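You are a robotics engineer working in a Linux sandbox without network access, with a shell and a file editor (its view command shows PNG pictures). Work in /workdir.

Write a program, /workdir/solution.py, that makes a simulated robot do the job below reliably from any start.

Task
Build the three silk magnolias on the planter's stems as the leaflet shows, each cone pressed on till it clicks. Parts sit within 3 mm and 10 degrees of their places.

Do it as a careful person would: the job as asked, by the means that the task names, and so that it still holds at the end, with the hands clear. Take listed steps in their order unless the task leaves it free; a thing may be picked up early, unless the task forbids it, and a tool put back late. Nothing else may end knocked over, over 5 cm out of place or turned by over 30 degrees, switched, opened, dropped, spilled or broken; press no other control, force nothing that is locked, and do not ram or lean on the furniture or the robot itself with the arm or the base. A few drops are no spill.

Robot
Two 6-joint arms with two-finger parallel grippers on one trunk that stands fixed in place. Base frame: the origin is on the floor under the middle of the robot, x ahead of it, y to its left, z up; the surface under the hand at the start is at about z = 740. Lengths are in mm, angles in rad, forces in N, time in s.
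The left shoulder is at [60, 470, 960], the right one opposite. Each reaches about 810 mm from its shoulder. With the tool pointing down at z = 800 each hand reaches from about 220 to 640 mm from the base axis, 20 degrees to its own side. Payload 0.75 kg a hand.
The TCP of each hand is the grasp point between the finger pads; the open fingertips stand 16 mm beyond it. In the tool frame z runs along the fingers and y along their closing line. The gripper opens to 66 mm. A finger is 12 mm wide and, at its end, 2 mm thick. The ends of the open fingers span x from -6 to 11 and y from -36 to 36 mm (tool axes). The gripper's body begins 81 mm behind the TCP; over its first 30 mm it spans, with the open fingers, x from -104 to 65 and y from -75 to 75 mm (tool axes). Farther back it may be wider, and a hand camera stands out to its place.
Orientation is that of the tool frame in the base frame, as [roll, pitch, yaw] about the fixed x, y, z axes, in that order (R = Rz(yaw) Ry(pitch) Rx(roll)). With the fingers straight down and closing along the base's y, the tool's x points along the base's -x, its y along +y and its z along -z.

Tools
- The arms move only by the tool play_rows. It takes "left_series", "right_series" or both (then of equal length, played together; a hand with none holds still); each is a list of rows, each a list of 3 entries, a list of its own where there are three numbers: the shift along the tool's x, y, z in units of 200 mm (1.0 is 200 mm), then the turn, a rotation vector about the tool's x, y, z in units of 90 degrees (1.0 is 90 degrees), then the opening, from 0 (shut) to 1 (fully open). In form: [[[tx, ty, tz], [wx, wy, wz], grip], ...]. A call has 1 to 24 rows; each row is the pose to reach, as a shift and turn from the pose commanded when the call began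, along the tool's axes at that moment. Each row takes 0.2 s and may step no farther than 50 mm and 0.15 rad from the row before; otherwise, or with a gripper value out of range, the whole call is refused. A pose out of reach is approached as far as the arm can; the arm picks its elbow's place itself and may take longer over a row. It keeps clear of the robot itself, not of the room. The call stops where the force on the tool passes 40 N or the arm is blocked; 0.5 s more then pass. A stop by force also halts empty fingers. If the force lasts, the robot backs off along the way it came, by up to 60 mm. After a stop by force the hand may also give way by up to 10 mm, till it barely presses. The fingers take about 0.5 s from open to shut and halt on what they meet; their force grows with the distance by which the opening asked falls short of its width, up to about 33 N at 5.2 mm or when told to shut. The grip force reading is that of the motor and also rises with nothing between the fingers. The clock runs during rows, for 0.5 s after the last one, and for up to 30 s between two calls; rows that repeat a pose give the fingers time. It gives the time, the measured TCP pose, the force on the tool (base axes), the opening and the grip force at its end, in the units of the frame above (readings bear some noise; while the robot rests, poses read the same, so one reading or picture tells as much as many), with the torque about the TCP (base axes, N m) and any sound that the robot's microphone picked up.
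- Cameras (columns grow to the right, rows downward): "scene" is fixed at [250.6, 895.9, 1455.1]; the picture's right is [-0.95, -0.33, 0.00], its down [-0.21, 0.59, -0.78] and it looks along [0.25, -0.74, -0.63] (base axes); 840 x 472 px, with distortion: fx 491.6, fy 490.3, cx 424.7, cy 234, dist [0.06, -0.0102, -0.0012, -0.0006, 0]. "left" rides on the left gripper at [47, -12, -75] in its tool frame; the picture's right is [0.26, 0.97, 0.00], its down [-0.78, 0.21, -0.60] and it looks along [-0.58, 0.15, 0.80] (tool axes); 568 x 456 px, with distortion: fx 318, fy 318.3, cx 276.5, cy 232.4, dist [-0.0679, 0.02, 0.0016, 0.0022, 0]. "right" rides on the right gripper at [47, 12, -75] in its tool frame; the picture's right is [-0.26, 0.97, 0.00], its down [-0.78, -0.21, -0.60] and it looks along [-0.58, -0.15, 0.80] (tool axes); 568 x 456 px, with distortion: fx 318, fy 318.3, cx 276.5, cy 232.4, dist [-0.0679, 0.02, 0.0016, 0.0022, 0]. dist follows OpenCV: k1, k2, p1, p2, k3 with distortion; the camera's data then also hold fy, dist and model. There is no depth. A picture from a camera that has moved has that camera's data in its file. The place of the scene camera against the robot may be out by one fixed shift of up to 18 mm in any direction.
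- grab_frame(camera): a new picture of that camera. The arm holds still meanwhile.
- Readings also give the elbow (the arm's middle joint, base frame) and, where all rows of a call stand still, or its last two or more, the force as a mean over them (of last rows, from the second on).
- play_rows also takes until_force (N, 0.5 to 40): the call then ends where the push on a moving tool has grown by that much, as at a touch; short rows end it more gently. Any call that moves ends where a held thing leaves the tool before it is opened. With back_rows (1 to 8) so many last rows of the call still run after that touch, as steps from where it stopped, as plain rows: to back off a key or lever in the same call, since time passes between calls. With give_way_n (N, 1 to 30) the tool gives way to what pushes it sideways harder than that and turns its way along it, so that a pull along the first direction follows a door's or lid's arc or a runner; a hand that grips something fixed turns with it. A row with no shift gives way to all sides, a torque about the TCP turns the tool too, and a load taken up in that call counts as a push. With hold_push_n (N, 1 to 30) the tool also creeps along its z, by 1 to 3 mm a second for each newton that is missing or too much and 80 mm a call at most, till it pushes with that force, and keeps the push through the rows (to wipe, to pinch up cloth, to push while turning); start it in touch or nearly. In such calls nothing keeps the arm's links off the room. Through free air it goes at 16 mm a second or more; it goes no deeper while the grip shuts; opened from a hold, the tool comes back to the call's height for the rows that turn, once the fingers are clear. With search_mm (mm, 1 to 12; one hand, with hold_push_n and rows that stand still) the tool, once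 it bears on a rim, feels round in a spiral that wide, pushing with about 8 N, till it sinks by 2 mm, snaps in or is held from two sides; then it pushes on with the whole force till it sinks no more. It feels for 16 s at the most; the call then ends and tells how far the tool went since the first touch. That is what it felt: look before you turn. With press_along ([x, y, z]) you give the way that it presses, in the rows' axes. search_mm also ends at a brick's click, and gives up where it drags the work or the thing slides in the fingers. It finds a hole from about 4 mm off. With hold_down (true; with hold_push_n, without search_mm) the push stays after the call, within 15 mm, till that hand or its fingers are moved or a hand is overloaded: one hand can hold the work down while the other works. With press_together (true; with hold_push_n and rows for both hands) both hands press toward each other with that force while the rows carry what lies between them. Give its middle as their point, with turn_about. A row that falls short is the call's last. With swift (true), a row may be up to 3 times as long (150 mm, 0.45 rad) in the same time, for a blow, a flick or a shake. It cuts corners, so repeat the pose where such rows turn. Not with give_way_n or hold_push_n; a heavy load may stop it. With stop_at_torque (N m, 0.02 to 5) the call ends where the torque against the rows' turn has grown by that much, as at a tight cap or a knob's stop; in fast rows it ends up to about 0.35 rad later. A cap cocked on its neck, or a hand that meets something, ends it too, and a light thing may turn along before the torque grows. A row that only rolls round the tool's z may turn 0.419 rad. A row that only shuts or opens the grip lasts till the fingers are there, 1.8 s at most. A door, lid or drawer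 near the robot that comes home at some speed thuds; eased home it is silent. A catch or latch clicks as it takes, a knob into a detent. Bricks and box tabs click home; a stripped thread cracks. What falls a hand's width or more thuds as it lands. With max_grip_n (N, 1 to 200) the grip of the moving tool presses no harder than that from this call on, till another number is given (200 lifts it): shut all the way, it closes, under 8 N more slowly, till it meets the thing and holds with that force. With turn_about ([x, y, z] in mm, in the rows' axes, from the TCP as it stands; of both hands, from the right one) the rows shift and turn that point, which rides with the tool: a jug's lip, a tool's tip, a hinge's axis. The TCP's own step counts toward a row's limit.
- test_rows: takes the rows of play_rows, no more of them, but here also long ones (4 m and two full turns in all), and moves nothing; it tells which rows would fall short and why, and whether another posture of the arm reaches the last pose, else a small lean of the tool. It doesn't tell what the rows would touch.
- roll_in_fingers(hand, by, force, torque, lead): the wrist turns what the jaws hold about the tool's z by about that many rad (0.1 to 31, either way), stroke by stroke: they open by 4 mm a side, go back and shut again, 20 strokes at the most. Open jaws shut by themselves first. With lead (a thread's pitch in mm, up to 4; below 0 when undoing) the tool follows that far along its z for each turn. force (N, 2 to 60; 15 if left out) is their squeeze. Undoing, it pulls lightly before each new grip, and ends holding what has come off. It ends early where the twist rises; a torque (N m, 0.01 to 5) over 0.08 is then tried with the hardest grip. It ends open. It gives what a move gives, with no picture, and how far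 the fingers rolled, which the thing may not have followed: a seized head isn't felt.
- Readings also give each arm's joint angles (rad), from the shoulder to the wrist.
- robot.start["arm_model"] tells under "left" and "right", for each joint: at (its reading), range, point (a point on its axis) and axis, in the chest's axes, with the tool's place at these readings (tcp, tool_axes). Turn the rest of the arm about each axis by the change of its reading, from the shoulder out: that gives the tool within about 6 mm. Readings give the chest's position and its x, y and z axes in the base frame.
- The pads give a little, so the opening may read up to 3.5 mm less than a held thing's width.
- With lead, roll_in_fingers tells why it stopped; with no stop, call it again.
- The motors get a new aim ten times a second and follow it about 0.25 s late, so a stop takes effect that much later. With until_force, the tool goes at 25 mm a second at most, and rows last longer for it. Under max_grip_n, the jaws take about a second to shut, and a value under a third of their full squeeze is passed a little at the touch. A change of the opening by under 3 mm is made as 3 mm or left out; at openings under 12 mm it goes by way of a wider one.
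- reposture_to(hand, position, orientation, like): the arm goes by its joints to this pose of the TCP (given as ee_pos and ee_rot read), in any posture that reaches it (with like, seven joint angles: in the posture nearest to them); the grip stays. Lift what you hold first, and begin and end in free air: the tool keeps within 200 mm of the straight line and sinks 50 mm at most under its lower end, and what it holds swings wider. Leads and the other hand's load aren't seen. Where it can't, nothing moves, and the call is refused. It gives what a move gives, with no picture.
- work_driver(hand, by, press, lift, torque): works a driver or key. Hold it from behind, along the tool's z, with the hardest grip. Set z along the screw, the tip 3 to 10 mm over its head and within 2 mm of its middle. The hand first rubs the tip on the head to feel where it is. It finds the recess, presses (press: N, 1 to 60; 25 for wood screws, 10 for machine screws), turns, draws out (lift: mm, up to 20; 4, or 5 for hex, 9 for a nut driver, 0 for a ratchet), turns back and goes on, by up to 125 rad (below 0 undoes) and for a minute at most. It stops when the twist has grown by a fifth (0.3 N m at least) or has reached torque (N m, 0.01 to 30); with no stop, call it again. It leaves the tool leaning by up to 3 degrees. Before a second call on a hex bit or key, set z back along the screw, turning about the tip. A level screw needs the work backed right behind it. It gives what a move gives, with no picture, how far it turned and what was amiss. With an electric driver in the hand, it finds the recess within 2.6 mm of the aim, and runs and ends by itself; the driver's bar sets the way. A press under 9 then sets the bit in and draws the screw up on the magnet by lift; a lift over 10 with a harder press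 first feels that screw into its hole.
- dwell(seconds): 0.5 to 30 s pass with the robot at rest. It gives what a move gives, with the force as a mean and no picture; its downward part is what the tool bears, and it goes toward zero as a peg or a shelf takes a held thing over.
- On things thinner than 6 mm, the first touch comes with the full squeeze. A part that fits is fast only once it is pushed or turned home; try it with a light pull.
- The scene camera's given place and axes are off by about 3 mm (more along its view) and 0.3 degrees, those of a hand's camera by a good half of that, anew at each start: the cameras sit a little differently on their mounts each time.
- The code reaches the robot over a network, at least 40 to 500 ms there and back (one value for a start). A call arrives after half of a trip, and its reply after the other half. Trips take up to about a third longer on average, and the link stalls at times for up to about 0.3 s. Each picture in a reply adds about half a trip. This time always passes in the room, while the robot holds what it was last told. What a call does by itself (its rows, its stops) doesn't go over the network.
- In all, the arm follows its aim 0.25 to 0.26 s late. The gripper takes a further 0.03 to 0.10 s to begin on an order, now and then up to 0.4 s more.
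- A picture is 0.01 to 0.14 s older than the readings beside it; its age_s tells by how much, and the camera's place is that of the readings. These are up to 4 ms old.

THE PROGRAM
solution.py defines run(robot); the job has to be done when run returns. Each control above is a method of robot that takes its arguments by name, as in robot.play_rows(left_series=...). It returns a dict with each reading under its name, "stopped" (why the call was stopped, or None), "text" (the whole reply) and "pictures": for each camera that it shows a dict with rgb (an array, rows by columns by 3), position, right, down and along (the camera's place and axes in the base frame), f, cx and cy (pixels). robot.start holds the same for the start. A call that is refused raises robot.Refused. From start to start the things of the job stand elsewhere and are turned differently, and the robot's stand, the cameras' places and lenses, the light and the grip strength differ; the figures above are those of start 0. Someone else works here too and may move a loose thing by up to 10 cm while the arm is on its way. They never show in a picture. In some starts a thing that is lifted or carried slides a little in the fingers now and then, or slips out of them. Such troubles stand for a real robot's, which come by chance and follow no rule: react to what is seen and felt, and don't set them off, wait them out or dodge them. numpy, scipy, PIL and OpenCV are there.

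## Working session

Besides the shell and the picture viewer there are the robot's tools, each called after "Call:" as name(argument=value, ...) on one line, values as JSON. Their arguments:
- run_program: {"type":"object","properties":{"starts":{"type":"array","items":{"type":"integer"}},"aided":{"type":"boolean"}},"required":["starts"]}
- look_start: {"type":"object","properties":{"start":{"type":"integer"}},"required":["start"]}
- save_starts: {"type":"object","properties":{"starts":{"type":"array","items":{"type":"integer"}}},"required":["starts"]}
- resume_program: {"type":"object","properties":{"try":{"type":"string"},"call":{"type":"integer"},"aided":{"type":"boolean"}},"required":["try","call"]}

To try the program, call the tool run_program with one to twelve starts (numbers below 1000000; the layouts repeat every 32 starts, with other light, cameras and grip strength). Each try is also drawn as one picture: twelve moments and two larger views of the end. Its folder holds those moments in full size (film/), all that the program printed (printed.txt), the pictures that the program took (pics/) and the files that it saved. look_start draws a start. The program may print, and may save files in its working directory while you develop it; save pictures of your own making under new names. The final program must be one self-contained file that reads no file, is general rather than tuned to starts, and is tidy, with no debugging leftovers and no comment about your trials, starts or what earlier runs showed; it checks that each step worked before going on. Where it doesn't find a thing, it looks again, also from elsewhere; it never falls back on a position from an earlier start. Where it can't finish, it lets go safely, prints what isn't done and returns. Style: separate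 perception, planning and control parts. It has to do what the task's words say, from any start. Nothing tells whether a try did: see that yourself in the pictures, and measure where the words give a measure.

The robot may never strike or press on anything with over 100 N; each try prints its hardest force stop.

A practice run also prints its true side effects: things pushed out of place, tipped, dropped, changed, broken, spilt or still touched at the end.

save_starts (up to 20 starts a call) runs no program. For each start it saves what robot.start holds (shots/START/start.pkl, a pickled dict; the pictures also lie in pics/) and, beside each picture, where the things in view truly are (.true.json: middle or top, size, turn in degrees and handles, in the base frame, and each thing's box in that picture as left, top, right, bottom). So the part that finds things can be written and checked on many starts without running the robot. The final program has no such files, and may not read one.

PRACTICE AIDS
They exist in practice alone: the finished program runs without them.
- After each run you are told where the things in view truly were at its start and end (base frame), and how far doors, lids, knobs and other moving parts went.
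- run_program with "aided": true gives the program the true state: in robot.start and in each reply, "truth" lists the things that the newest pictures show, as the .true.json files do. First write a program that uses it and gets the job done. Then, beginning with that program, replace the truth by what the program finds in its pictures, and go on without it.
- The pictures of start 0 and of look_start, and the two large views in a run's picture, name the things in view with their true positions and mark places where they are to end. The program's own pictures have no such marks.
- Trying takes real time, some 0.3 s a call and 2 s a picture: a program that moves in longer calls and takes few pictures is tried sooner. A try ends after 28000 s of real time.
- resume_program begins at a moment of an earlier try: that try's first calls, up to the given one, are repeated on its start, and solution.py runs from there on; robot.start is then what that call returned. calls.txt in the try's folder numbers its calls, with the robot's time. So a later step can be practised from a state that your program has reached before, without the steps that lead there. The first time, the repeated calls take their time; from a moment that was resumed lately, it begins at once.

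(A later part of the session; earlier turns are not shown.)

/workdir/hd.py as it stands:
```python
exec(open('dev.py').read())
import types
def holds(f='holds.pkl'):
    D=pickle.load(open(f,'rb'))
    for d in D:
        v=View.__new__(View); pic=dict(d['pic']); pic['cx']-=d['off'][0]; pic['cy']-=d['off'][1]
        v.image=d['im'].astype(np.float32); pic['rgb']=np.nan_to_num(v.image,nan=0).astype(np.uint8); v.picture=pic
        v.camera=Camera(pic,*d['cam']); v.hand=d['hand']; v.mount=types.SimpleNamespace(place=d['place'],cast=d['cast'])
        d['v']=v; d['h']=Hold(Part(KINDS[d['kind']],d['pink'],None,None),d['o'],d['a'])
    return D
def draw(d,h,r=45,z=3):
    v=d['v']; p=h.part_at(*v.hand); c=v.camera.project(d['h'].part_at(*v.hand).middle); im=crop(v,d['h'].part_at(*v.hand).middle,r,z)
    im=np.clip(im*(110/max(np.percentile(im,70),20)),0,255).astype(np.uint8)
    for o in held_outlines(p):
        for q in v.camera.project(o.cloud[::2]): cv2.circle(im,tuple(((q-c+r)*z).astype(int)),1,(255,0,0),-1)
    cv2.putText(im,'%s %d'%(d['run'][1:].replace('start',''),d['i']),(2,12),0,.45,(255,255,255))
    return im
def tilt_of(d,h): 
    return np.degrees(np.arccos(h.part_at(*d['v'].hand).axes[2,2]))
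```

```bash
cd /workdir; cat src/30_parts.py; cat t5.py
```

```text
# =============================================================================
# Perception: the parts
# =============================================================================

@dataclass(frozen=True)
class Kind:
    name: str
    radius: float       # of the whole part, seen from above
    height: float       # of the whole part as it lies on the table
    hub: float          # the length of its hub, which is what it adds to a stem
    width: float        # between the fingers
    tips: float         # how high over the table the fingertips stay when they take it
    lobes: int          # its leaves or petals
    notch: float = 0.0  # the radius between two lobes
    brim: float = 0.0   # the height of the lobes' outline


LEAF = Kind("leaf pair", 59.0, 12.0, 12.0, 13.0, 3.3, 2, 12.0, 5.0)
WIDE = Kind("wide petal ring", 55.0, 23.0, 12.0, 13.0, 3.7, 6, 44.0, 20.0)
NARROW = Kind("narrow petal ring", 41.0, 32.0, 12.0, 13.0, 4.5, 6, 31.0, 25.0)
STAMEN = Kind("stamen ring", 12.0, 10.0, 10.0, 22.0, 0.7, 0)
CONE = Kind("cone", 13.0, 16.0, 24.0, 15.5, 1.5, 0)
LAYERS = (LEAF, WIDE, NARROW, STAMEN, CONE)
HOLE_RADIUS = 3.6
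CONE_BODY = lathe([(8.0, 0), (7.9, 12), (7.2, 16), (6.0, 19), (4.25, 21.5), (2.6, 23.2), (0.7, 24)])
CONE_REST = deg(92)         # a cone's lean from upright as it lies


@dataclass(eq=False)
class Part:
    kind: Kind
    pink: bool
    origin: np.ndarray      # the lower mouth of its hole
    axes: np.ndarray        # z runs up its hole, x to the tip of a leaf or petal
    relays: int = 0         # how often it has been laid elsewhere
    mishaps: list = field(default_factory=list)     # the moves that have failed on it

    @classmethod
    def lying(cls, kind, pink, middle, yaw):
        if kind is not CONE:
            return cls(kind, pink, np.array([*middle[:2], TABLE]), rot_z(yaw))
        axes = rot_z(yaw) @ rot_y(CONE_REST)
        return cls(kind, pink, np.array([*middle[:2], TABLE + 8]) - 12 * axes[:, 2], axes)

    @property
    def middle(self):
        return self.origin + self.axes[:, 2] * self.kind.hub / 2

    @property
    def yaw(self):
        return bearing(self.axes[:, 2 if self.kind is CONE else 0])

    @property
    def sort(self):
        return self.kind, self.pink

    def __str__(self):
        return ("pink " if self.pink else "") + self.kind.name


@dataclass(eq=False)
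class Hole:
    """The hole in a part's hub, as one picture shows it."""
    view: View
    pixel: np.ndarray
    kind: Kind
    pink: bool

    @property
    def place(self):
        return self.view.camera.at_height(self.pixel, TABLE + self.kind.hub)


def fit_hole(view, centre):
    """The middle of a lying hub's hole near `centre`, or None."""
    scale = view.scale(centre)
    fit = fit_outlines([view], lambda v: [Outline(centre + circle(32) * v[2] + [v[0], v[1], 0], darkness)],
                       [0, 0, HOLE_RADIUS], [3, 3, 1], (max(2.5, 1.5 * scale), 2, 1.5), 2.0)
    if fit.share < (0.7 if scale < 1.5 else 0.4) or fit.tried < 18 or not 2.7 < fit.values[2] < 4.4:
        return None
    return centre + [*fit.values[:2], 0]


def find_hole_centres(view, low=WORK_LOW, high=WORK_HIGH, rise=11.5):
    """The middles of the round dark holes that a picture shows between two corners of the table."""
    grid = level_grid(low, high, 1.0, TABLE + rise)
    light = cv2.GaussianBlur(view.tints(grid)[0], (5, 5), 0.7)
    ring = np.min([np.roll(light, step, (0, 1)) for step in np.round(circle(12)[:, :2] * 5.1).astype(int)], 0)
    depth = np.nan_to_num(ring - light)
    peaks = grid[(depth > 0.4) & (depth == ndimage.maximum_filter(depth, 7))]
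    centres = [fit_hole(view, peak) for peak in peaks[good_sight(view.camera.origin, peaks)]]
    return [centre for centre in centres if centre is not None]


def name_hub(view, centre):
    """Tells from the colours round a hole which part it belongs to: (kind, is it pink) or None."""
    def share(test, radius, rise):
        tints = view.tints(centre + circle(48) * radius + UP * rise)
        seen = np.isfinite(tints[0])
        return test(tints)[seen].mean() if seen.sum() >= 14 else np.nan

    if share(is_yellow, 5.5, 0) > 0.7:
        return (STAMEN, False) if share(is_yellow, 22, -10) < 0.3 else None
    if not share(lambda t: (t[1] < 0.13) & (t[2] < -0.24), 5.1, 0) > 0.6:
        return None
    for test, pink in ((is_pink, True), (is_cream, False)):
        if share(test, 22, -5) > 0.75:
            wide, narrow = share(test, 45, 2), share(test, 45, 20)
            if wide > 0.8:
                return (WIDE, pink) if share(test, 64, 8) < 0.5 else None
            return (NARROW, pink) if narrow < 0.3 and wide < 0.6 else None
    leafy = 0.08 < share(is_green, 38, -6) < 0.5 and share(is_wood, 22, -12) > 0.25
    return (LEAF, False) if leafy else None


def find_holes(view):
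    """All hub holes that a picture shows on the table."""
    named = [(view.camera.project(centre), name_hub(view, centre)) for centre in find_hole_centres(view)]
    return [Hole(view, pixel, *name) for pixel, name in named if name]


def find_turn(views, part):
    """How far the lobes that the pictures show are turned about the part's z from its x,
    and how well they match the outline (1 at best)."""
    kind = part.kind
    angles = np.arange(360) * np.pi / 180
    radii = np.linspace(max(kind.notch - 2, 24), kind.radius + 2, 12)[:, None]
    points = part.origin + (radii[..., None] * heading(angles) + UP * kind.brim) @ part.axes.T
    test = is_leaf if kind is LEAF else is_pink if part.pink else is_cream
    votes = np.array([np.where(np.isfinite(tints[0]), 2.0 * test(tints) - 1, 0)
                      for tints in (view.tints(points) for view in views)])
    across = wrap(angles, 2 * np.pi / kind.lobes) / min(np.pi / kind.lobes, deg(25 if kind is LEAF else 30))
    edge = kind.notch + (kind.radius - kind.notch) * np.sqrt(np.maximum(1 - across ** 2, 0))
    pattern = np.tanh((edge - radii) / 2)
    match = np.fft.irfft(np.fft.rfft(votes.sum(0)) * np.conj(np.fft.rfft(pattern))).sum(0)
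    match = ndimage.gaussian_filter1d(match, 1.5, mode="wrap")
    return wrap(angles[np.argmax(match)], 2 * np.pi / kind.lobes), match.max() / max(abs(votes).sum(), 1200)


def find_green_spots(view):
    """Where a picture shows something green of a cone's size on the bare table."""
    grid = level_grid(WORK_LOW, WORK_HIGH, 1.5, TABLE + 8)
    labels, _ = ndimage.label(ndimage.binary_opening(is_green(view.tints(grid)), iterations=2))
    spots = []
    for k, box in enumerate(ndimage.find_objects(labels)):
        cells = grid[box][labels[box] == k + 1]
        middle = cells.mean(0)
        around = view.tints(middle + circle(24) * 19)
        if (80 < len(cells) < 290 and np.linalg.norm(cells - middle, axis=1).max() < 19
                and good_sight(view.camera.origin, middle)
                and is_wood(around).mean() > 0.45 and is_green(around).mean() < 0.1):
            spots.append(middle)
    return spots


def fit_cone(views, middle):
    """The lying cone near `middle`, or None."""
    def model(values):
        cone = Part.lying(CONE, False, values, values[2])
        return [Outline(cone.origin + CONE_BODY @ cone.axes.T, greenness)]

    reach = max(5, 3.5 * max(view.scale(middle) for view in views))
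    fits = [fit_outlines(views, model, [*middle[:2], yaw], [2, 2, 0.6], (reach, reach, reach / 2, 3, 2), 2.0, 3.0)
            for yaw in np.arange(12) * np.pi / 6]
    best = max(fits, key=lambda fit: fit.found)
    return Part.lying(CONE, False, best.values, best.values[2]) if best.share > 0.35 and best.found > 15 else None


def clusters(items, keys, gate):
    """Sorts items into groups whose keys lie close together."""
    if len(items) < 2:
        return [[item] for item in items]
    labels = fclusterdata(keys, gate, "distance", method="average")
    return [[item for item, own in zip(items, labels) if own == label] for label in np.unique(labels)]


def group_holes(holes, gate):
    """Sorts sightings into groups that seem to show the same part."""
    return clusters(holes, [[*hole.place[:2], 1000 * LAYERS.index(hole.kind), 1000 * hole.pink] for hole in holes], gate)


class Sightings:
    """What a series of pictures shows of the parts that lie on the table."""

    def __init__(self, views=()):
        self.views, self.unasked, self.holes, self.spots = [], [], [], []
        for view in views:
            self.add(view)

    def add(self, view):
        self.views.append(view)
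        self.unasked.append(view)
        self.holes.extend(find_holes(view))
        self.spots.extend((view, view.camera.project(spot)) for spot in find_green_spots(view))

    def unconfirmed(self, parts):
        """Where pictures not asked about before seem to show a part other than the given ones."""
        places = [hole.place for hole in self.holes if hole.view in self.unasked]
        places += [view.camera.at_height(pixel, TABLE + 8) for view, pixel in self.spots if view in self.unasked]
        self.unasked = []
        return [place for place in places
                if all(np.linalg.norm((place - part.middle)[:2]) > max(part.kind.radius, 15) for part in parts)]

    def parts(self):
        """The parts on which two or more pictures agree, the surest first."""
        found = []
        for group in group_holes(self.holes, 6):
            part = Part.lying(group[0].kind, group[0].pink, np.median([hole.place for hole in group], 0), 0.0)
            if part.kind.lobes:
                part.axes = rot_z(find_turn([hole.view for hole in group], part)[0])
            found.append((len(group), part))
        spots = [(view, view.camera.at_height(pixel, TABLE + 8)) for view, pixel in self.spots]
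        for group in clusters(spots, [place for _, place in spots], 8):
            if len(group) > 1:
                views, places = zip(*group)
                found.append((len(group), fit_cone(views, np.mean(places, 0))))
        return [part for count, part in sorted(found, key=lambda pair: -pair[0]) if count > 1 and part]


def refind(view, part):
    """A lying part as a close picture shows it, or None if it isn't at its place."""
    if part.kind is CONE:
        middle = part.middle
        for _ in range(4):
            grid = level_grid(middle - 17, middle + 17, 1.0, TABLE + 8)
            green = is_green(view.tints(grid)) & (np.linalg.norm(grid - middle, axis=2) < 17)
            middle = grid[green].mean(0) if green.sum() > 30 else middle
        return fit_cone([view], middle)
    for centre in find_hole_centres(view, part.middle - 13, part.middle + 13, part.kind.hub):
        if np.linalg.norm((centre - part.middle)[:2]) < 6:
            found = Part.lying(part.kind, part.pink, centre, part.yaw)
            twist, match = find_turn([view], found) if part.kind.lobes else (0.0, 0.0)
            return Part.lying(part.kind, part.pink, centre, part.yaw + twist) if match > 0.35 else found
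    return None


def is_gone(view, part):
    """Whether a picture shows the bare table at a part's place."""
    return is_wood(view.tints(part.middle + circle(12) * 5)).mean() > 0.9


# =============================================================================
# Perception: a part between the fingers
# =============================================================================

PAD = np.array([0.0, 0.0, 10.0])        # the point between the pads that is set on a part's axis


@dataclass
class Hold:
    """How a part sits in the hand: its origin and axes in the tool's axes."""
    part: Part
    origin: np.ndarray
    axes: np.ndarray
    measured: bool = False

    @classmethod
    def of(cls, part, position, axes):
        inward = np.swapaxes(axes, -1, -2)
        return cls(part, turn(inward, part.origin - position), inward @ part.axes)

    def hand_pose(self, origin, axes):
        """The tool pose that gives the part this pose."""
        tool = axes @ np.swapaxes(self.axes, -1, -2)
        return origin - turn(tool, self.origin), tool

    def part_at(self, position, axes):
        return Part(self.part.kind, self.part.pink, position + axes @ self.origin, axes @ self.axes)

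    def centred(self, in_line):
        """The hold once the closing fingers have pushed the part to their middle, and maybe into line."""
        lengthwise = unit(self.axes[:, 2] * [1, 0, 1])
        axes = rot_vec(np.cross(self.axes[:, 2], lengthwise) * in_line) @ self.axes
        middle = (self.origin + self.axes[:, 2] * self.part.kind.hub / 2) * [1, 0, 1]
        return Hold(self.part, middle - axes[:, 2] * self.part.kind.hub / 2, axes)

    def slid(self, shift, pitch):
        """The hold after the part has shifted, and has swung about the closing line."""
        return Hold(self.part, PAD + shift + rot_y(pitch) @ (self.origin - PAD), rot_y(pitch) @ self.axes, True)

    @property
    def top(self):
        return self.origin + self.axes[:, 2] * self.part.kind.hub

    def balls(self):
        """Balls (x, y, z, radius) in tool axes that cover the part."""
        kind = self.part.kind
        rim = circle(2 if kind is LEAF else 10) * max(kind.radius - 14, 0) + UP * (kind.brim or kind.hub / 2)
        points = np.concatenate([rim, rim * [0.5, 0.5, 0.6]])
        return np.c_[self.origin + points @ self.axes.T, np.full(len(points), 16.0)]


def held_outlines(part):
    """The edges of a part that show while it is between the fingers."""
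    if part.kind is CONE:
        return [Outline(part.origin + CONE_BODY @ part.axes.T)]

    def rim(radius, height):
        return part.origin + lathe([(radius, height)], 32) @ part.axes.T

    def through(height):
        def shown(view, points):
            eye, points = ((p - part.origin) @ part.axes for p in (view.camera.origin, points))
            crossing = eye + (points - eye) * (height - eye[2]) / (points[:, 2:] - eye[2])
            return np.hypot(crossing[:, 0], crossing[:, 1]) < HOLE_RADIUS
        return shown

    top, bottom = part.kind.hub, 1.0
    return [Outline(rim(9.05 if part.kind is STAMEN else 7.05, top)),
            Outline(rim(HOLE_RADIUS, top), None, through(bottom)),
            Outline(rim(HOLE_RADIUS, bottom), None, through(top))]


def fit_hold(view, hold):
    """How a part sits in the fingers now, or None if the picture doesn't show it there."""
    away = unit((PAD - view.mount.place) * [1, 0, 1])
    ways = np.array([np.cross([0, 1, 0], away), [0, 1, 0], away])

    def slid(values):
        return hold.slid(values[:3] @ ways, values[3])

    def fit(up, depth, pitch):
        return fit_outlines([view], lambda values: held_outlines(slid(values).part_at(*view.hand)),
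                            [up, 0, depth, pitch], leeway, (5, 3, 2, 2), 2.0, 3.0)

    cone, aslant = hold.part.kind is CONE, abs(away @ hold.axes[:, 2]) < np.cos(deg(30))
    if cone or aslant:      # the outline then tells little of the distance, and a cone's little of its swing
        leeway, depths, pitches = [1.5, 0.5, 0.05, 0.01 if cone else 0.02], [0], [0]
    else:
        leeway, depths, pitches = [1.5, 0.7, 1.5, 0.05], [0, 4], [-0.12, 0, 0.12]
    best = fit(0, 0, 0)
    if best.share < (0.6 if cone else 0.7):
        best = max([best, *(fit(*guess) for guess in product((-5, -2.5, 0, 2.5, 5), depths, pitches))],
                   key=lambda f: f.found * (1 - 0.015 * np.linalg.norm(f.values * [1, 1, 1, 40])))
    if best.share < (0.35 if cone else 0.5):
        return hold if cone or aslant else None
    change = ways @ (slid(best.values).top - hold.top)
    return hold if hold.measured and (abs(change) < [0.7, 0.7, 3.0]).all() else slid(best.values)


# The rims of the lobes, which alternate round a part: (degrees, radius, height) from the tip down one side.
RIMS = {
    LEAF: ([(0, 59, 5), (14, 52.5, 6), (22.9, 41.7, 6.7), (25.6, 31, 4.7), (26, 18, 3)],) * 2,
    WIDE: ([(0, 55.7, 21.5), (14, 53.6, 19), (28, 47.3, 15)],
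           [(0, 52.7, 23), (14, 51, 20.5), (28, 45.7, 17), (38, 36.6, 12), (43, 26, 8)]),
    NARROW: ([(0, 40.8, 29.5), (14, 39.1, 26), (28, 34.4, 18.5)],
             [(0, 38.4, 31.3), (14, 37, 28.3), (28, 33, 22), (40, 28.2, 15), (47, 21.5, 8.7)]),
}


@cache
def rim_points(kind):
    """Pairs (2, n, 3) of close points along the rims of a part's lobes."""
    pairs = []
    for lobe in range(kind.lobes):
        half = np.array(RIMS[kind][lobe % 2], float)
        knots = np.r_[half[:0:-1] * [-1, 1, 1], half]
        along = np.linspace(0, len(knots) - 1, 24 * len(knots) // kind.lobes) + [[0.0], [0.02]]
        angle, radius, height = np.moveaxis(CubicSpline(np.arange(len(knots)), knots)(along), -1, 0)[..., None]
        pairs.append(heading(deg(angle[..., 0] + 360 * lobe / kind.lobes)) * radius + UP * height)
    return np.concatenate(pairs, 1)


def match_rims(view, part):
    """How far a part's lobes are turned from its x, going by the edges in a close picture, which show
    even on petals of the same colour; and by how much that turn matches better than any other."""
    period = 2 * np.pi / part.kind.lobes
    yaws = np.arange(0, min(2 * period, np.pi), deg(1))
    points = rim_points(part.kind)[:, None] @ np.swapaxes(part.axes @ rot_z(yaws), 1, 2)
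    pixels = view.camera.project(part.origin + points)
    across = unit(pixels[1] - pixels[0]) @ [[0, -1.3], [1.3, 0]]
    scores = []
    for shift in product(np.arange(-3, 4) * 0.8 * view.scale(part.origin), repeat=2):
        inside, outside = (to_tints(view.rgb_at(pixels[0] + shift + way)) for way in (across, -across))
        edges = np.tanh(np.linalg.norm(inside - outside, axis=-1) / 0.1)
        scores.append((np.nansum(edges, 1) + 8) / (np.isfinite(edges).sum(1) + 20))
    scores = ndimage.gaussian_filter1d(np.max(scores, 0), 0.7, mode="wrap")
    best = yaws[np.argmax(scores)]
    return wrap(best, period), scores.max() - scores[abs(wrap(yaws - best, period)) > deg(9)].max()
exec(open('hd.py').read())
from scipy.optimize import minimize
def fit_cone_hold(view, hold, prior=(4,0.7,0.2,0.07), W=2.0):
    eye=view.mount.place; away=unit((PAD-eye)*[1,0,1]); up=np.cross([0,1,0],away)
    plane=level_grid((-22,-13),(22.1,13.1),0.5,0.0).reshape(-1,3)[:,:2]
    points=PAD+plane@[up,[0,1,0]]
    tints=view.tints(view.hand[0]+points@view.hand[1].T)
    green=np.nan_to_num(np.tanh((2.4-np.tensordot([1.1,15,3.1],tints,1))))
    votes=np.where(abs(plane[:,1])<5.5,green,np.maximum(green,-0.15))
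    normals=circle(24)[:,:2]; reach=plane@normals.T
    def moved(v):
        swing=rot_vec(v[2]*np.array([0,1,0])+v[3]*np.array([0,0,1])); mid=(hold.origin+hold.top)/2
        return Hold(hold.part, mid+v[0]*up+[0,v[1],0]+swing@(hold.origin-mid), swing@hold.axes, True)
    def cover(v):
        h=moved(v); rays=h.origin+CONE_BODY@h.axes.T-eye
        flat=(eye+rays*((PAD-eye)@away/(rays@away))[:,None]-PAD)@np.array([up,[0,1,0]]).T
        return np.clip(0.5+((flat@normals.T).max(0)-reach).min(1)/0.8,0,1)
    def cost(s): return -cover(s*prior)@votes/4+W*(s**2).sum()
    best=min((np.array([u,0,0,0.]) for u in np.arange(-2,2.1,.5)),key=cost)
    r=minimize(cost,best,method='Nelder-Mead',options=dict(initial_simplex=best+np.r_[np.zeros((1,4)),0.4*np.eye(4)],xatol=0.02,fatol=0.05))
    c=cover(r.x*prior); return moved(r.x*prior), r.x*prior, c@np.maximum(votes,0)/c.sum()
if __name__=='__main__':
    D=holds('cones.pkl'); first=None; ims=[]; rows=[]
    for d in D:
        if d['n']==1: first=d['h']
        t0=time.time(); h,x,share=fit_cone_hold(d['v'],first); p=h.part_at(*d['v'].hand); p0=first.part_at(*d['v'].hand)
        tl=np.degrees(np.arccos(p.axes[2,2])); tl0=np.degrees(np.arccos(p0.axes[2,2]))
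        rows.append([d['n'],tl,tl0,d['t']['tilt'],share,*x]); 
        if abs(tl-d['t']['tilt'])>7 or abs(tl0-d['t']['tilt'])>7 or share<.6:
            v=d['v']; c=p0.middle; im=crop(v,c,52,2); im=np.clip(im*(110/max(np.percentile(im,70),20)),0,255).astype(np.uint8)
            px=(v.camera.project(p.origin+CONE_BODY@p.axes.T)-v.camera.project(c)+52)*2
            cv2.polylines(im,[cv2.convexHull(px.astype(np.int32))],True,(255,0,0),1); cv2.putText(im,'%.0f %.0f T%d %.2f'%(tl0,tl,d['t']['tilt'],share),(2,12),0,.45,(255,255,255)); ims.append(im)
    R=np.array(rows); print(len(R),time.time()-t0)
    for m in (R[:,2]>45,R[:,2]<45): print('fit err',np.percentile(R[m,1]-R[m,3],[5,25,50,75,95]),'prior err',np.percentile(R[m,2]-R[m,3],[5,25,50,75,95]),'share',np.percentile(R[m,4],[0,5,50]),'x',np.median(R[m,5:],0),R[m,5:].std(0))
    print(len(ims)); save('a',tile(ims[:32],8))
```

```bash
cd /workdir; cat src/52_moves.py src/54_strategy.py
```

```text
# =============================================================================
# Planning: how to take a part and bring it to its stem
# =============================================================================

AZIMUTHS = deg(np.arange(0, 360, 5.0))
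TILTS = deg(np.arange(-50, 46, 5.0))
HOVER = 55.0        # of the hand over a part on the table
PIN_HOVER = 18.0    # of a held part over a pin's tip


def grasp_pose(part, azimuth, tilt):
    """The tool pose(s) for taking a part, with the hand's azimuth counted from the part's yaw."""
    axes = hand_axes(part.yaw + azimuth, tilt)
    rise = part.kind.tips + 6 * (abs(np.sin(tilt)) + np.cos(tilt))
    floor = part.middle[2] - (8 if part.kind is CONE else part.kind.hub / 2)
    point = np.array([*part.middle[:2], floor]) + UP * np.asarray(rise)[..., None]
    return point - axes @ PAD, axes


def is_crosswise(kind, azimuth):
    """Whether the fingers meet a cone so far askew that they hold it as it lies, by its ends."""
    return (kind is CONE) & (abs(wrap(azimuth, np.pi)) > deg(12))


def settled(kind, azimuth):
    """The hand's azimuth from the part's yaw once the fingers have shut, which pushes a cone into line."""
    return azimuth - wrap(azimuth, np.pi) * (kind is CONE) * ~is_crosswise(kind, azimuth)


def opening_for(kind, crosswise=False):
    return (kind.hub if crosswise else kind.width) + (11.0 if kind is CONE else 8.0)


def stem_axes(kind, azimuth):
    """A part's axes on a stem, for a hand of this azimuth that took it along its yaw."""
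    return rot_z(azimuth + np.pi) if kind is CONE else rot_z(azimuth)


def cheapest(costs):
    return np.unravel_index(np.argmin(costs), costs.shape)


@dataclass
class Move:
    """One arm takes a part and brings it to a stem, or to a spot on the table."""
    part: Part
    side: str
    azimuth: float          # of the hand as it takes the part, counted from the part's yaw
    tilt: float
    goal: Part              # the part as it is to end
    stem: int = None
    cost: float = 0.0

    @property
    def crosswise(self):
        return is_crosswise(self.part.kind, self.azimuth)

    def distances(self):
        """How many grid steps each grasp (side, tilt, azimuth) lies from that of this move."""
        steps = np.maximum(abs(TILTS - self.tilt)[:, None], abs(wrap(AZIMUTHS - self.azimuth))) / deg(5)
        return np.array([steps if side == self.side else steps + np.inf for side in SIDES])


class Planner:
    """Searches hand poses on a grid of arms, tilts and azimuths, for one state of the scene."""

    RELAY_COST = 4.0

    def __init__(self, scene, chains):
        self.scene, self.chains = scene, chains
        self.table_costs, self.stem_costs = cache(self.table_costs), cache(self.stem_costs)

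    def supposing(self, **changes):
        """The planner for a changed scene."""
        return Planner(replace(self.scene, **changes), self.chains)

    def when_due(self, kind):
        """The planner for the time when the flowers have grown to this layer."""
        layer, planter = LAYERS.index(kind), self.scene.planter
        return self.supposing(planter=Planter(planter.pose, {
            stem: max(count, layer + abs(stem)) for stem, count in planter.layers.items()}))

    def pose_costs(self, room, opening, positions, axes, rises, slack=0.0):
        """The cost (side, ...) of hand poses that must be good at each of the rises.

        A `slack` of 1 allows for the small errors that turn up as a plan is carried out."""
        costs = np.full((len(SIDES),) + positions.shape[:-1], np.inf)
        for side, out in zip(SIDES, costs):
            chain = self.chains[side]
            q = np.array([chain.inverse(positions + UP * rise, axes) for rise in rises])
            margin = joint_margin(q).min(0) + 0.03 * slack
            usable = (margin > 0) & (np.ptp(q, axis=0).max(-1) < 1.0)
            if usable.any():
                q = q[:, usable]
                gap = np.min([room.clearance(chain, level, opening) for level in q], axis=0) + 2 * slack
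                strain = 2.0 * np.exp(-margin[usable] / 0.08) + np.exp((JOINT_LOW[2] - q[..., 2].min(0)) / 0.15)
                out[usable] = np.where(gap > 0, 4 * np.exp(-abs(gap) / 5) + 0.4 * abs(q[0, :, 3]) + strain, np.inf)
        return costs

    def reach_costs(self, part, room, crosswise=False):
        """The cost (side, tilt, azimuth from the part's yaw) of having the hand at a lying part."""
        positions, axes = grasp_pose(part, *np.meshgrid(AZIMUTHS, TILTS))
        return self.pose_costs(room, opening_for(part.kind, crosswise), positions, axes, (0.0, HOVER))

    @staticmethod
    def grasp_costs(part):
        """The cost (side, tilt, azimuth from the part's yaw) of gripping a part, wherever it lies."""
        costs = (TILTS[:, None] / deg(40)) ** 4 + sum(4.0 * (move.distances() < 3.5) for move in part.mishaps)
        if part.kind is NARROW:     # a finger that leans farther meets the rim of its bowl
            costs = costs + 6.0 * (abs(TILTS[:, None]) > deg(36))
        if part.kind is CONE:
            costs = costs + np.where(is_crosswise(CONE, AZIMUTHS), 2.5 + 1.5 * abs(np.sin(2 * AZIMUTHS)),
                                     30 * np.sin(AZIMUTHS) ** 2)
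        return costs

    def table_costs(self, part):
        """The cost (side, tilt, azimuth from the part's yaw) of taking a lying part."""
        room = Room(self.scene, part)
        costs = self.reach_costs(part, room)
        if part.kind is CONE:
            costs = np.where(is_crosswise(CONE, AZIMUTHS), self.reach_costs(part, room, True), costs)
        return costs + self.grasp_costs(part)

    def can_take(self, move):
        """Whether a move's grasp is in reach and clear, as the part lies now."""
        position, axes = grasp_pose(move.part, move.azimuth, move.tilt)
        costs = self.pose_costs(Room(self.scene, move.part), opening_for(move.part.kind, move.crosswise),
                                position[None], axes[None], (0.0, HOVER), 1.0)
        return np.isfinite(costs[SIDES.index(move.side), 0])

    def seat_costs(self, hold, stem, axes, slack=0.0):
        """The cost (side, ...) of lowering a held part with these axes onto a stem."""
        planter, kind = self.scene.planter, hold.part.kind
        seat = planter.place(stem, kind).origin
        rises = (0.0, planter.tip(stem)[2] - seat[2] + PIN_HOVER)
        return self.pose_costs(Room(self.scene, without_stem=stem), opening_for(kind), *hold.hand_pose(seat, axes),
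                               rises, slack)

    def stem_costs(self, kind, stem):
        """The cost (side, tilt on the table, azimuth from the planter's yaw) of threading a part.

        The camera is to be on top there, looking down the part's hole."""
        part = Part.lying(kind, False, (0.0, 0.0), 0.0)
        azimuths, tilts = np.meshgrid(AZIMUTHS, TILTS)
        if kind is CONE:
            costs = np.where(tilts < deg(-32), ((tilts + deg(46)) / deg(8)) ** 2, np.inf)
        else:
            steepest = deg(36 if kind is NARROW else 46)
            costs = np.where((tilts > deg(12)) & (tilts < steepest), ((tilts - deg(28)) / deg(14)) ** 2, np.inf)
        costs, usable = np.array([costs] * len(SIDES)), np.isfinite(costs)
        hold = Hold.of(part, *grasp_pose(part, 0 * azimuths[usable], tilts[usable]))
        costs[:, usable] += self.seat_costs(hold, stem, stem_axes(kind, self.scene.planter.pose[2] + azimuths[usable]))
        return costs

    def turn_on_stem(self, move, hold, axes):
        """The axes for a part on its stem, `axes` if they will do, given how it really sits in the fingers."""
        turns = wrap(AZIMUTHS[::len(AZIMUTHS) // (move.part.kind.lobes or len(AZIMUTHS))])
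        costs = self.seat_costs(hold, move.stem, rot_z(turns) @ axes, 1.0)[SIDES.index(move.side)]
        if np.isinf(costs.min()):
            return None
        return rot_z(turns[np.argmin(costs + 2.0 * (turns != 0) + abs(turns))]) @ axes

    def last_leg(self, part, stem):
        """The cost (side, tilt, azimuth from the part's yaw) of going on to a stem from each grasp,
        and the index of the hand's azimuth at the stem."""
        count = len(AZIMUTHS)
        shifts = (np.arange(count)[:, None] + np.arange(0, count, count // (part.kind.lobes or count))) % count
        options = self.stem_costs(part.kind, stem)[..., shifts]
        if part.kind is CONE:
            options[:, :, 1:] = np.inf
        return options.min(-1), shifts[np.arange(count), options.argmin(-1)]

    def direct(self, part, stem):
        """The move that brings a part to a stem in one go, or None."""
        onward, arrival = self.last_leg(part, stem)
        costs = self.table_costs(part) + onward
        best = side, tilt, azimuth = cheapest(costs)
        if np.isinf(costs[best]):
            return None
        planter = self.scene.planter
        goal = planter.place(stem, part.kind)
        goal.axes = stem_axes(part.kind, planter.pose[2] + AZIMUTHS[arrival[best]] - AZIMUTHS[azimuth])
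        return Move(part, SIDES[side], AZIMUTHS[azimuth], TILTS[tilt], goal, stem, costs[best])

    def free_spots(self, part, shunned):
        """Places on the bare table, and for each the room that the part has there at each yaw."""
        ground, kind = self.scene.ground, part.kind
        spots = level_grid((290, -340), (640, 470), 15.0, TABLE).reshape(-1, 3)
        radius = 16.5 if kind is LEAF else kind.radius
        offsets = heading(AZIMUTHS[::3, None]) * np.linspace(-1, 1, 5)[:, None] * (kind.radius - radius)
        discs = spots[:, None, None] + offsets
        gaps = nearest_block(discs, [*self.scene.blocks(part), *shunned])
        inland = ndimage.distance_transform_edt(ground.level)[ground.cells(discs)] * ground.STEP
        gaps = np.minimum(gaps, inland - 10).min(-1).repeat(3, axis=1) - radius
        usable = gaps.max(1) > 10
        return spots[usable], gaps[usable]

    def relay(self, part, stem=None, shunned=(), taking=None):
        """The move that lays a part where it can be taken when it is due and, if a stem is given,
        from where it can be brought to that stem; or None. `taking` gives the grasps' costs."""
        taking = self.table_costs(part) if taking is None else taking
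        onward = np.zeros_like(taking) if stem is None else self.last_leg(part, stem)[0]
        onward = onward + self.grasp_costs(replace(part, mishaps=[]))
        spots, gaps = self.free_spots(part, shunned)
        if np.isinf(taking.min()) or np.isinf(onward.min()) or not len(spots):
            return None

        def strain(costs):
            reach = np.array([np.linalg.norm((spots - SHOULDER[side])[:, :2], axis=1) for side in SIDES])
            return (costs.min((1, 2))[:, None] + (np.maximum(reach - 560, 0) / 80) ** 2).min(0)

        promise = (strain(taking) + strain(onward) + 4 * np.exp(-gaps.max(1) / 25)
                   + np.linalg.norm(spots - part.middle, axis=1) / 500)
        room, count = Room(self.when_due(part.kind).scene, part), len(AZIMUTHS)
        laying, retaking = ((np.arange(count)[:, None] + np.round(azimuths / AZIMUTHS[1]).astype(int)) % count
                            for azimuths in (settled(part.kind, AZIMUTHS), AZIMUTHS))
        best = None
        for attempt in range(40):
            k = np.argmin(promise)
            if np.isinf(promise[k]) or (best and attempt >= 8):
                break
            promise[np.linalg.norm(spots - spots[k], axis=1) < 25] = np.inf
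            there = self.reach_costs(Part.lying(part.kind, part.pink, spots[k], 0.0), room)
            first, second = there[..., laying] + taking[:, :, None], there[..., retaking] + onward[:, :, None]
            costs = (first.min((0, 1, 3)) + second.min((0, 1, 3)) + self.RELAY_COST * (1 + part.relays)
                     + np.where(gaps[k] > 10, 4 * np.exp(-gaps[k] / 15), np.inf))
            yaw = np.argmin(costs)
            if costs[yaw] < (best.cost if best else np.inf):
                side, tilt, azimuth = cheapest(first[:, :, yaw])
                goal = Part.lying(part.kind, part.pink, spots[k], AZIMUTHS[yaw])
                best = Move(part, SIDES[side], AZIMUTHS[azimuth], TILTS[tilt], goal, None, costs[yaw])
        return best

    def set_down(self, move):
        """The move that lays down the part which was taken for another move; or None."""
        return self.relay(move.part, taking=np.where(move.distances() < 0.5, 0.0, np.inf))

    def move_for(self, part, stem):
        """The next move on a part's way to a stem, or None."""
        direct = self.direct(part, stem)
        if direct and direct.cost < 7:
            return direct
        return min(filter(None, (direct, self.relay(part, stem))), key=lambda move: move.cost, default=None)

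    def make_room(self, part, plan):
        """The move that takes away whichever other part keeps plan(planner) from finding a move; or None."""
        loose = self.scene.loose
        if not plan(self.supposing(loose=[part])):
            return None
        for blocker in sorted(loose, key=lambda other: np.linalg.norm(other.middle - part.middle))[1:]:
            others = [other for other in loose if other is not blocker]
            freed = plan(self.supposing(loose=others))
            if freed:
                shunned = [(*at.middle[:2], 0, 0, 0, at.kind.radius + 35, 0) for at in (part, freed.goal, blocker)]
                move = self.relay(blocker, shunned=shunned)
                if move and plan(self.supposing(loose=others + [move.goal])):
                    return move
        return None


# =============================================================================
# Planning: what to do next
# =============================================================================

@dataclass(eq=False)
class Shift:
    """One arm lifts an end of the planter a little by its pin, and draws it along; the other end trails."""
    planter: Planter
    stem: int
    way: np.ndarray
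    side: str = None
    axes: np.ndarray = None     # the hand's

    HOVER = 35.0
    OPENING = 20.0

    @property
    def grip_point(self):
        return self.planter.tip(self.stem) - UP * (11.0 if self.planter.layers[self.stem] < 3 else 6.5)

    @cached_property
    def poses(self):
        """Those that the planter passes through."""
        half, poses = Planter.BOX[0], []
        outward = self.stem * self.planter.axes[:, 0]
        heel = self.planter.foot - half * outward
        for share in (0.25, 0.5, 0.75, 1.0):
            pin = self.planter.foot + Planter.STEM_SPACING * self.stem * self.planter.axes[:, 0] + share * self.way
            turned = unit(pin - heel)
            middle = pin - Planter.STEM_SPACING * turned
            heel = middle - half * turned
            poses.append(np.r_[middle[:2], self.planter.pose[2] + wrap(bearing(turned) - bearing(outward))])
        return poses

    @property
    def outcome(self):
        return Planter(self.poses[-1], self.planter.layers)


class Strategy:
    """Follows the leaflet layer by layer, and first clears up whatever would hinder that."""

    def __init__(self, scene, chains):
        self.scene, self.planner = scene, Planner(scene, chains)
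        self.alone = self.planner.supposing(loose=[])       # as if a part had no neighbours

    def next_step(self, may_shift):
        """The next Move or Shift, or None if nothing more can be done."""
        return ((may_shift and self.rearrangement(6.0)) or self.rescue() or self.assembly()
                or (may_shift and self.rearrangement(2.5)) or None)

    def wanted_parts(self):
        sorts = {part.sort for stem in STEMS for part in self.scene.planter.wanted(stem)}
        return [part for part in self.scene.loose if part.sort in sorts]

    def assembly(self):
        """The next move for the lowest layer that can go on."""
        planter, planner = self.scene.planter, self.planner
        for layer, kind in enumerate(LAYERS):
            stems = [stem for stem in STEMS if planter.layers[stem] == layer]
            pairs = [(part, stem) for stem in stems for part in self.scene.loose
                     if part.sort == planter.place(stem, kind).sort]
            costs = {pair: min(move.cost, 12) if (move := planner.direct(*pair)) else 12 for pair in pairs}

            def outlook(pair):
                """The cost of the whole layer if it begins with this pair."""
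                parts, rest = list({p for p, _ in pairs} - {pair[0]}), [s for s in stems if s != pair[1]]
                return costs[pair] + min(sum(costs.get(other, 30) for other in zip(order, rest))
                                         for order in permutations(parts + [None] * len(rest), len(rest)))

            pairs.sort(key=lambda pair: outlook(pair) + 0.1 * costs[pair])
            for group in ([pair for pair in pairs if pair[1]], [pair for pair in pairs if not pair[1]]):
                for part, stem in group:
                    if move := planner.move_for(part, stem):
                        return move
                for part, stem in group:
                    if move := planner.make_room(part, lambda other: other.move_for(part, stem)):
                        return move
        return None

    def rescue(self):
        """The move that takes a part from where the growing flowers would shut it in, or None."""
        for part in self.wanted_parts():
            now = self.alone.table_costs(part).min()
            if part.relays == 0 and self.alone.when_due(part.kind).table_costs(part).min() > now + 2.5:
                move = self.planner.relay(part) or self.planner.make_room(part, lambda other: other.relay(part))
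                if move:
                    return move
        return None

    @staticmethod
    def hindrances(planner, parts):
        """What it costs to take each of the parts, and to serve each stem."""
        for part in parts:
            yield planner.table_costs(part).min()
        for stem, kind in product(STEMS, (CONE, LEAF, NARROW, STAMEN)):
            if planner.scene.planter.layers[stem] <= LAYERS.index(kind):
                yield 4 * planner.when_due(kind).stem_costs(kind, stem).min()

    def rearrangement(self, limit):
        """If a part or a stem costs more than the limit: a shift of the planter, or a move that clears its way."""
        parts = self.wanted_parts()
        costs = list(self.hindrances(self.alone, parts))
        if max(costs, default=0) < limit:
            return None
        stuck = [part for part, cost in zip(parts, costs) if cost >= limit]
        for shift, swept, blockers in self.remedies(stuck, min(max(costs) - limit / 3, 14.0)):
            if not blockers:
                return shift
            for part in blockers:
                def clear(planner):
                    return planner.relay(part, shunned=[np.add(block, [0, 0, 0, 0, 0, 15, 0]) for block in swept])
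                if move := clear(self.planner) or self.planner.make_room(part, clear):
                    return move
        return None

    def walks(self):
        """Series of shifts: one end of the planter is drawn any way, and then the other may be swung after it."""
        planter = self.scene.planter
        ends = [stem for stem in (-1, 1) if planter.layers[stem] <= LAYERS.index(STAMEN)]
        for stem, length, angle in product(ends, range(30, 121, 22), deg(np.arange(-150, 151, 30))):
            first = Shift(planter, stem, length * stem * heading(planter.pose[2] + angle))
            yield [first]
            for swing in (-105, -80, -55, -30, 30, 55, 80, 105) if -stem in ends else ():
                yield [first, Shift(first.outcome, -stem, swing * first.outcome.axes[:, 1])]

    def open_walks(self, stuck):
        """The walks that stay on the bare table: (effort, shifts, swept blocks, parts in their way)."""
        scene = self.scene
        outline = level_grid((-150, -50), (151, 51), 10.0, 0.0).reshape(-1, 3)
        rims = np.array([part.middle + circle(16) * [part.kind.radius, 16 if part.kind is LEAF else part.kind.radius, 0]
                         @ rot_z(part.yaw).T for part in scene.loose]).reshape(-1, 16, 3)
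        for shifts in self.walks():
            poses = [pose for shift in shifts for pose in shift.poses[1::2]]
            change = poses[-1] - scene.planter.pose
            under = np.array([[*pose[:2], 0] + outline @ rot_z(pose[2]).T for pose in poses])
            if abs(change[2]) < deg(26) and scene.ground.level[scene.ground.cells(under)].all():
                swept = [box_block(pose) for pose in poses]
                blockers = [part for part, gap in zip(scene.loose, nearest_block(rims, swept).min(1)) if gap < 8]
                if not set(blockers) & set(stuck):
                    effort = (np.linalg.norm(change[:2]) / 40) ** 2 + abs(change[2]) / deg(15) + 2 * len(blockers)
                    effort += sum(1 + np.linalg.norm(shift.way) / 100 for shift in shifts)
                    yield effort, shifts, swept, blockers

    def choose_grip(self, shift):
        """Settles the arm and the hand's axes for a shift, and returns their cost."""
        azimuths, tilts = np.meshgrid(AZIMUTHS[::2], deg(np.arange(0, 71, 10)))
        axes = hand_axes(azimuths, tilts)
        ends = [shift.grip_point - axes @ PAD + share * shift.way for share in (0, 1)]
        costs = ((tilts - deg(25)) / deg(30)) ** 2
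        for planter, positions in zip((shift.planter, shift.outcome), ends):
            room = Room(replace(self.scene, planter=planter), without_stem=shift.stem)
            costs = costs + self.planner.pose_costs(room, Shift.OPENING, positions, axes, (0.0, Shift.HOVER))
        for side, own in zip(SIDES, costs):
            own[np.ptp(self.planner.chains[side].inverse(np.array(ends), axes), axis=0).max(-1) > 1.0] = np.inf
        best = cheapest(costs)
        shift.side, shift.axes = SIDES[best[0]], axes[best[1:]]
        return costs[best]

    def remedies(self, stuck, limit):
        """The best few walks that free the stuck parts, and after which nothing costs as much as the limit:
        (first shift, swept blocks, parts in their way)."""
        found, grip_cost, parts = [], cache(self.choose_grip), self.wanted_parts()
        for effort, shifts, swept, blockers in sorted(self.open_walks(stuck), key=lambda walk: walk[0]):
            if len(found) >= 3 and effort + 5 > found[0][0]:
                break
            if np.isinf(grip_cost(shifts[0])):
                continue
            near = [part for part in parts if part not in blockers + stuck
                    and nearest_block(part.middle, swept[-1:]) < 130]
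            costs = [0.0]
            for cost in self.hindrances(self.alone.supposing(planter=shifts[-1].outcome), stuck + near):
                costs.append(cost)
                if cost >= limit:
                    break
            else:
                total = effort + 1.5 * max(costs) + 0.5 * max(map(grip_cost, shifts))
                if np.isfinite(total):
                    found.append((total, shifts[0], swept, blockers))
                    found.sort(key=lambda remedy: remedy[0])
        return [remedy[1:] for remedy in found[:4]]
```

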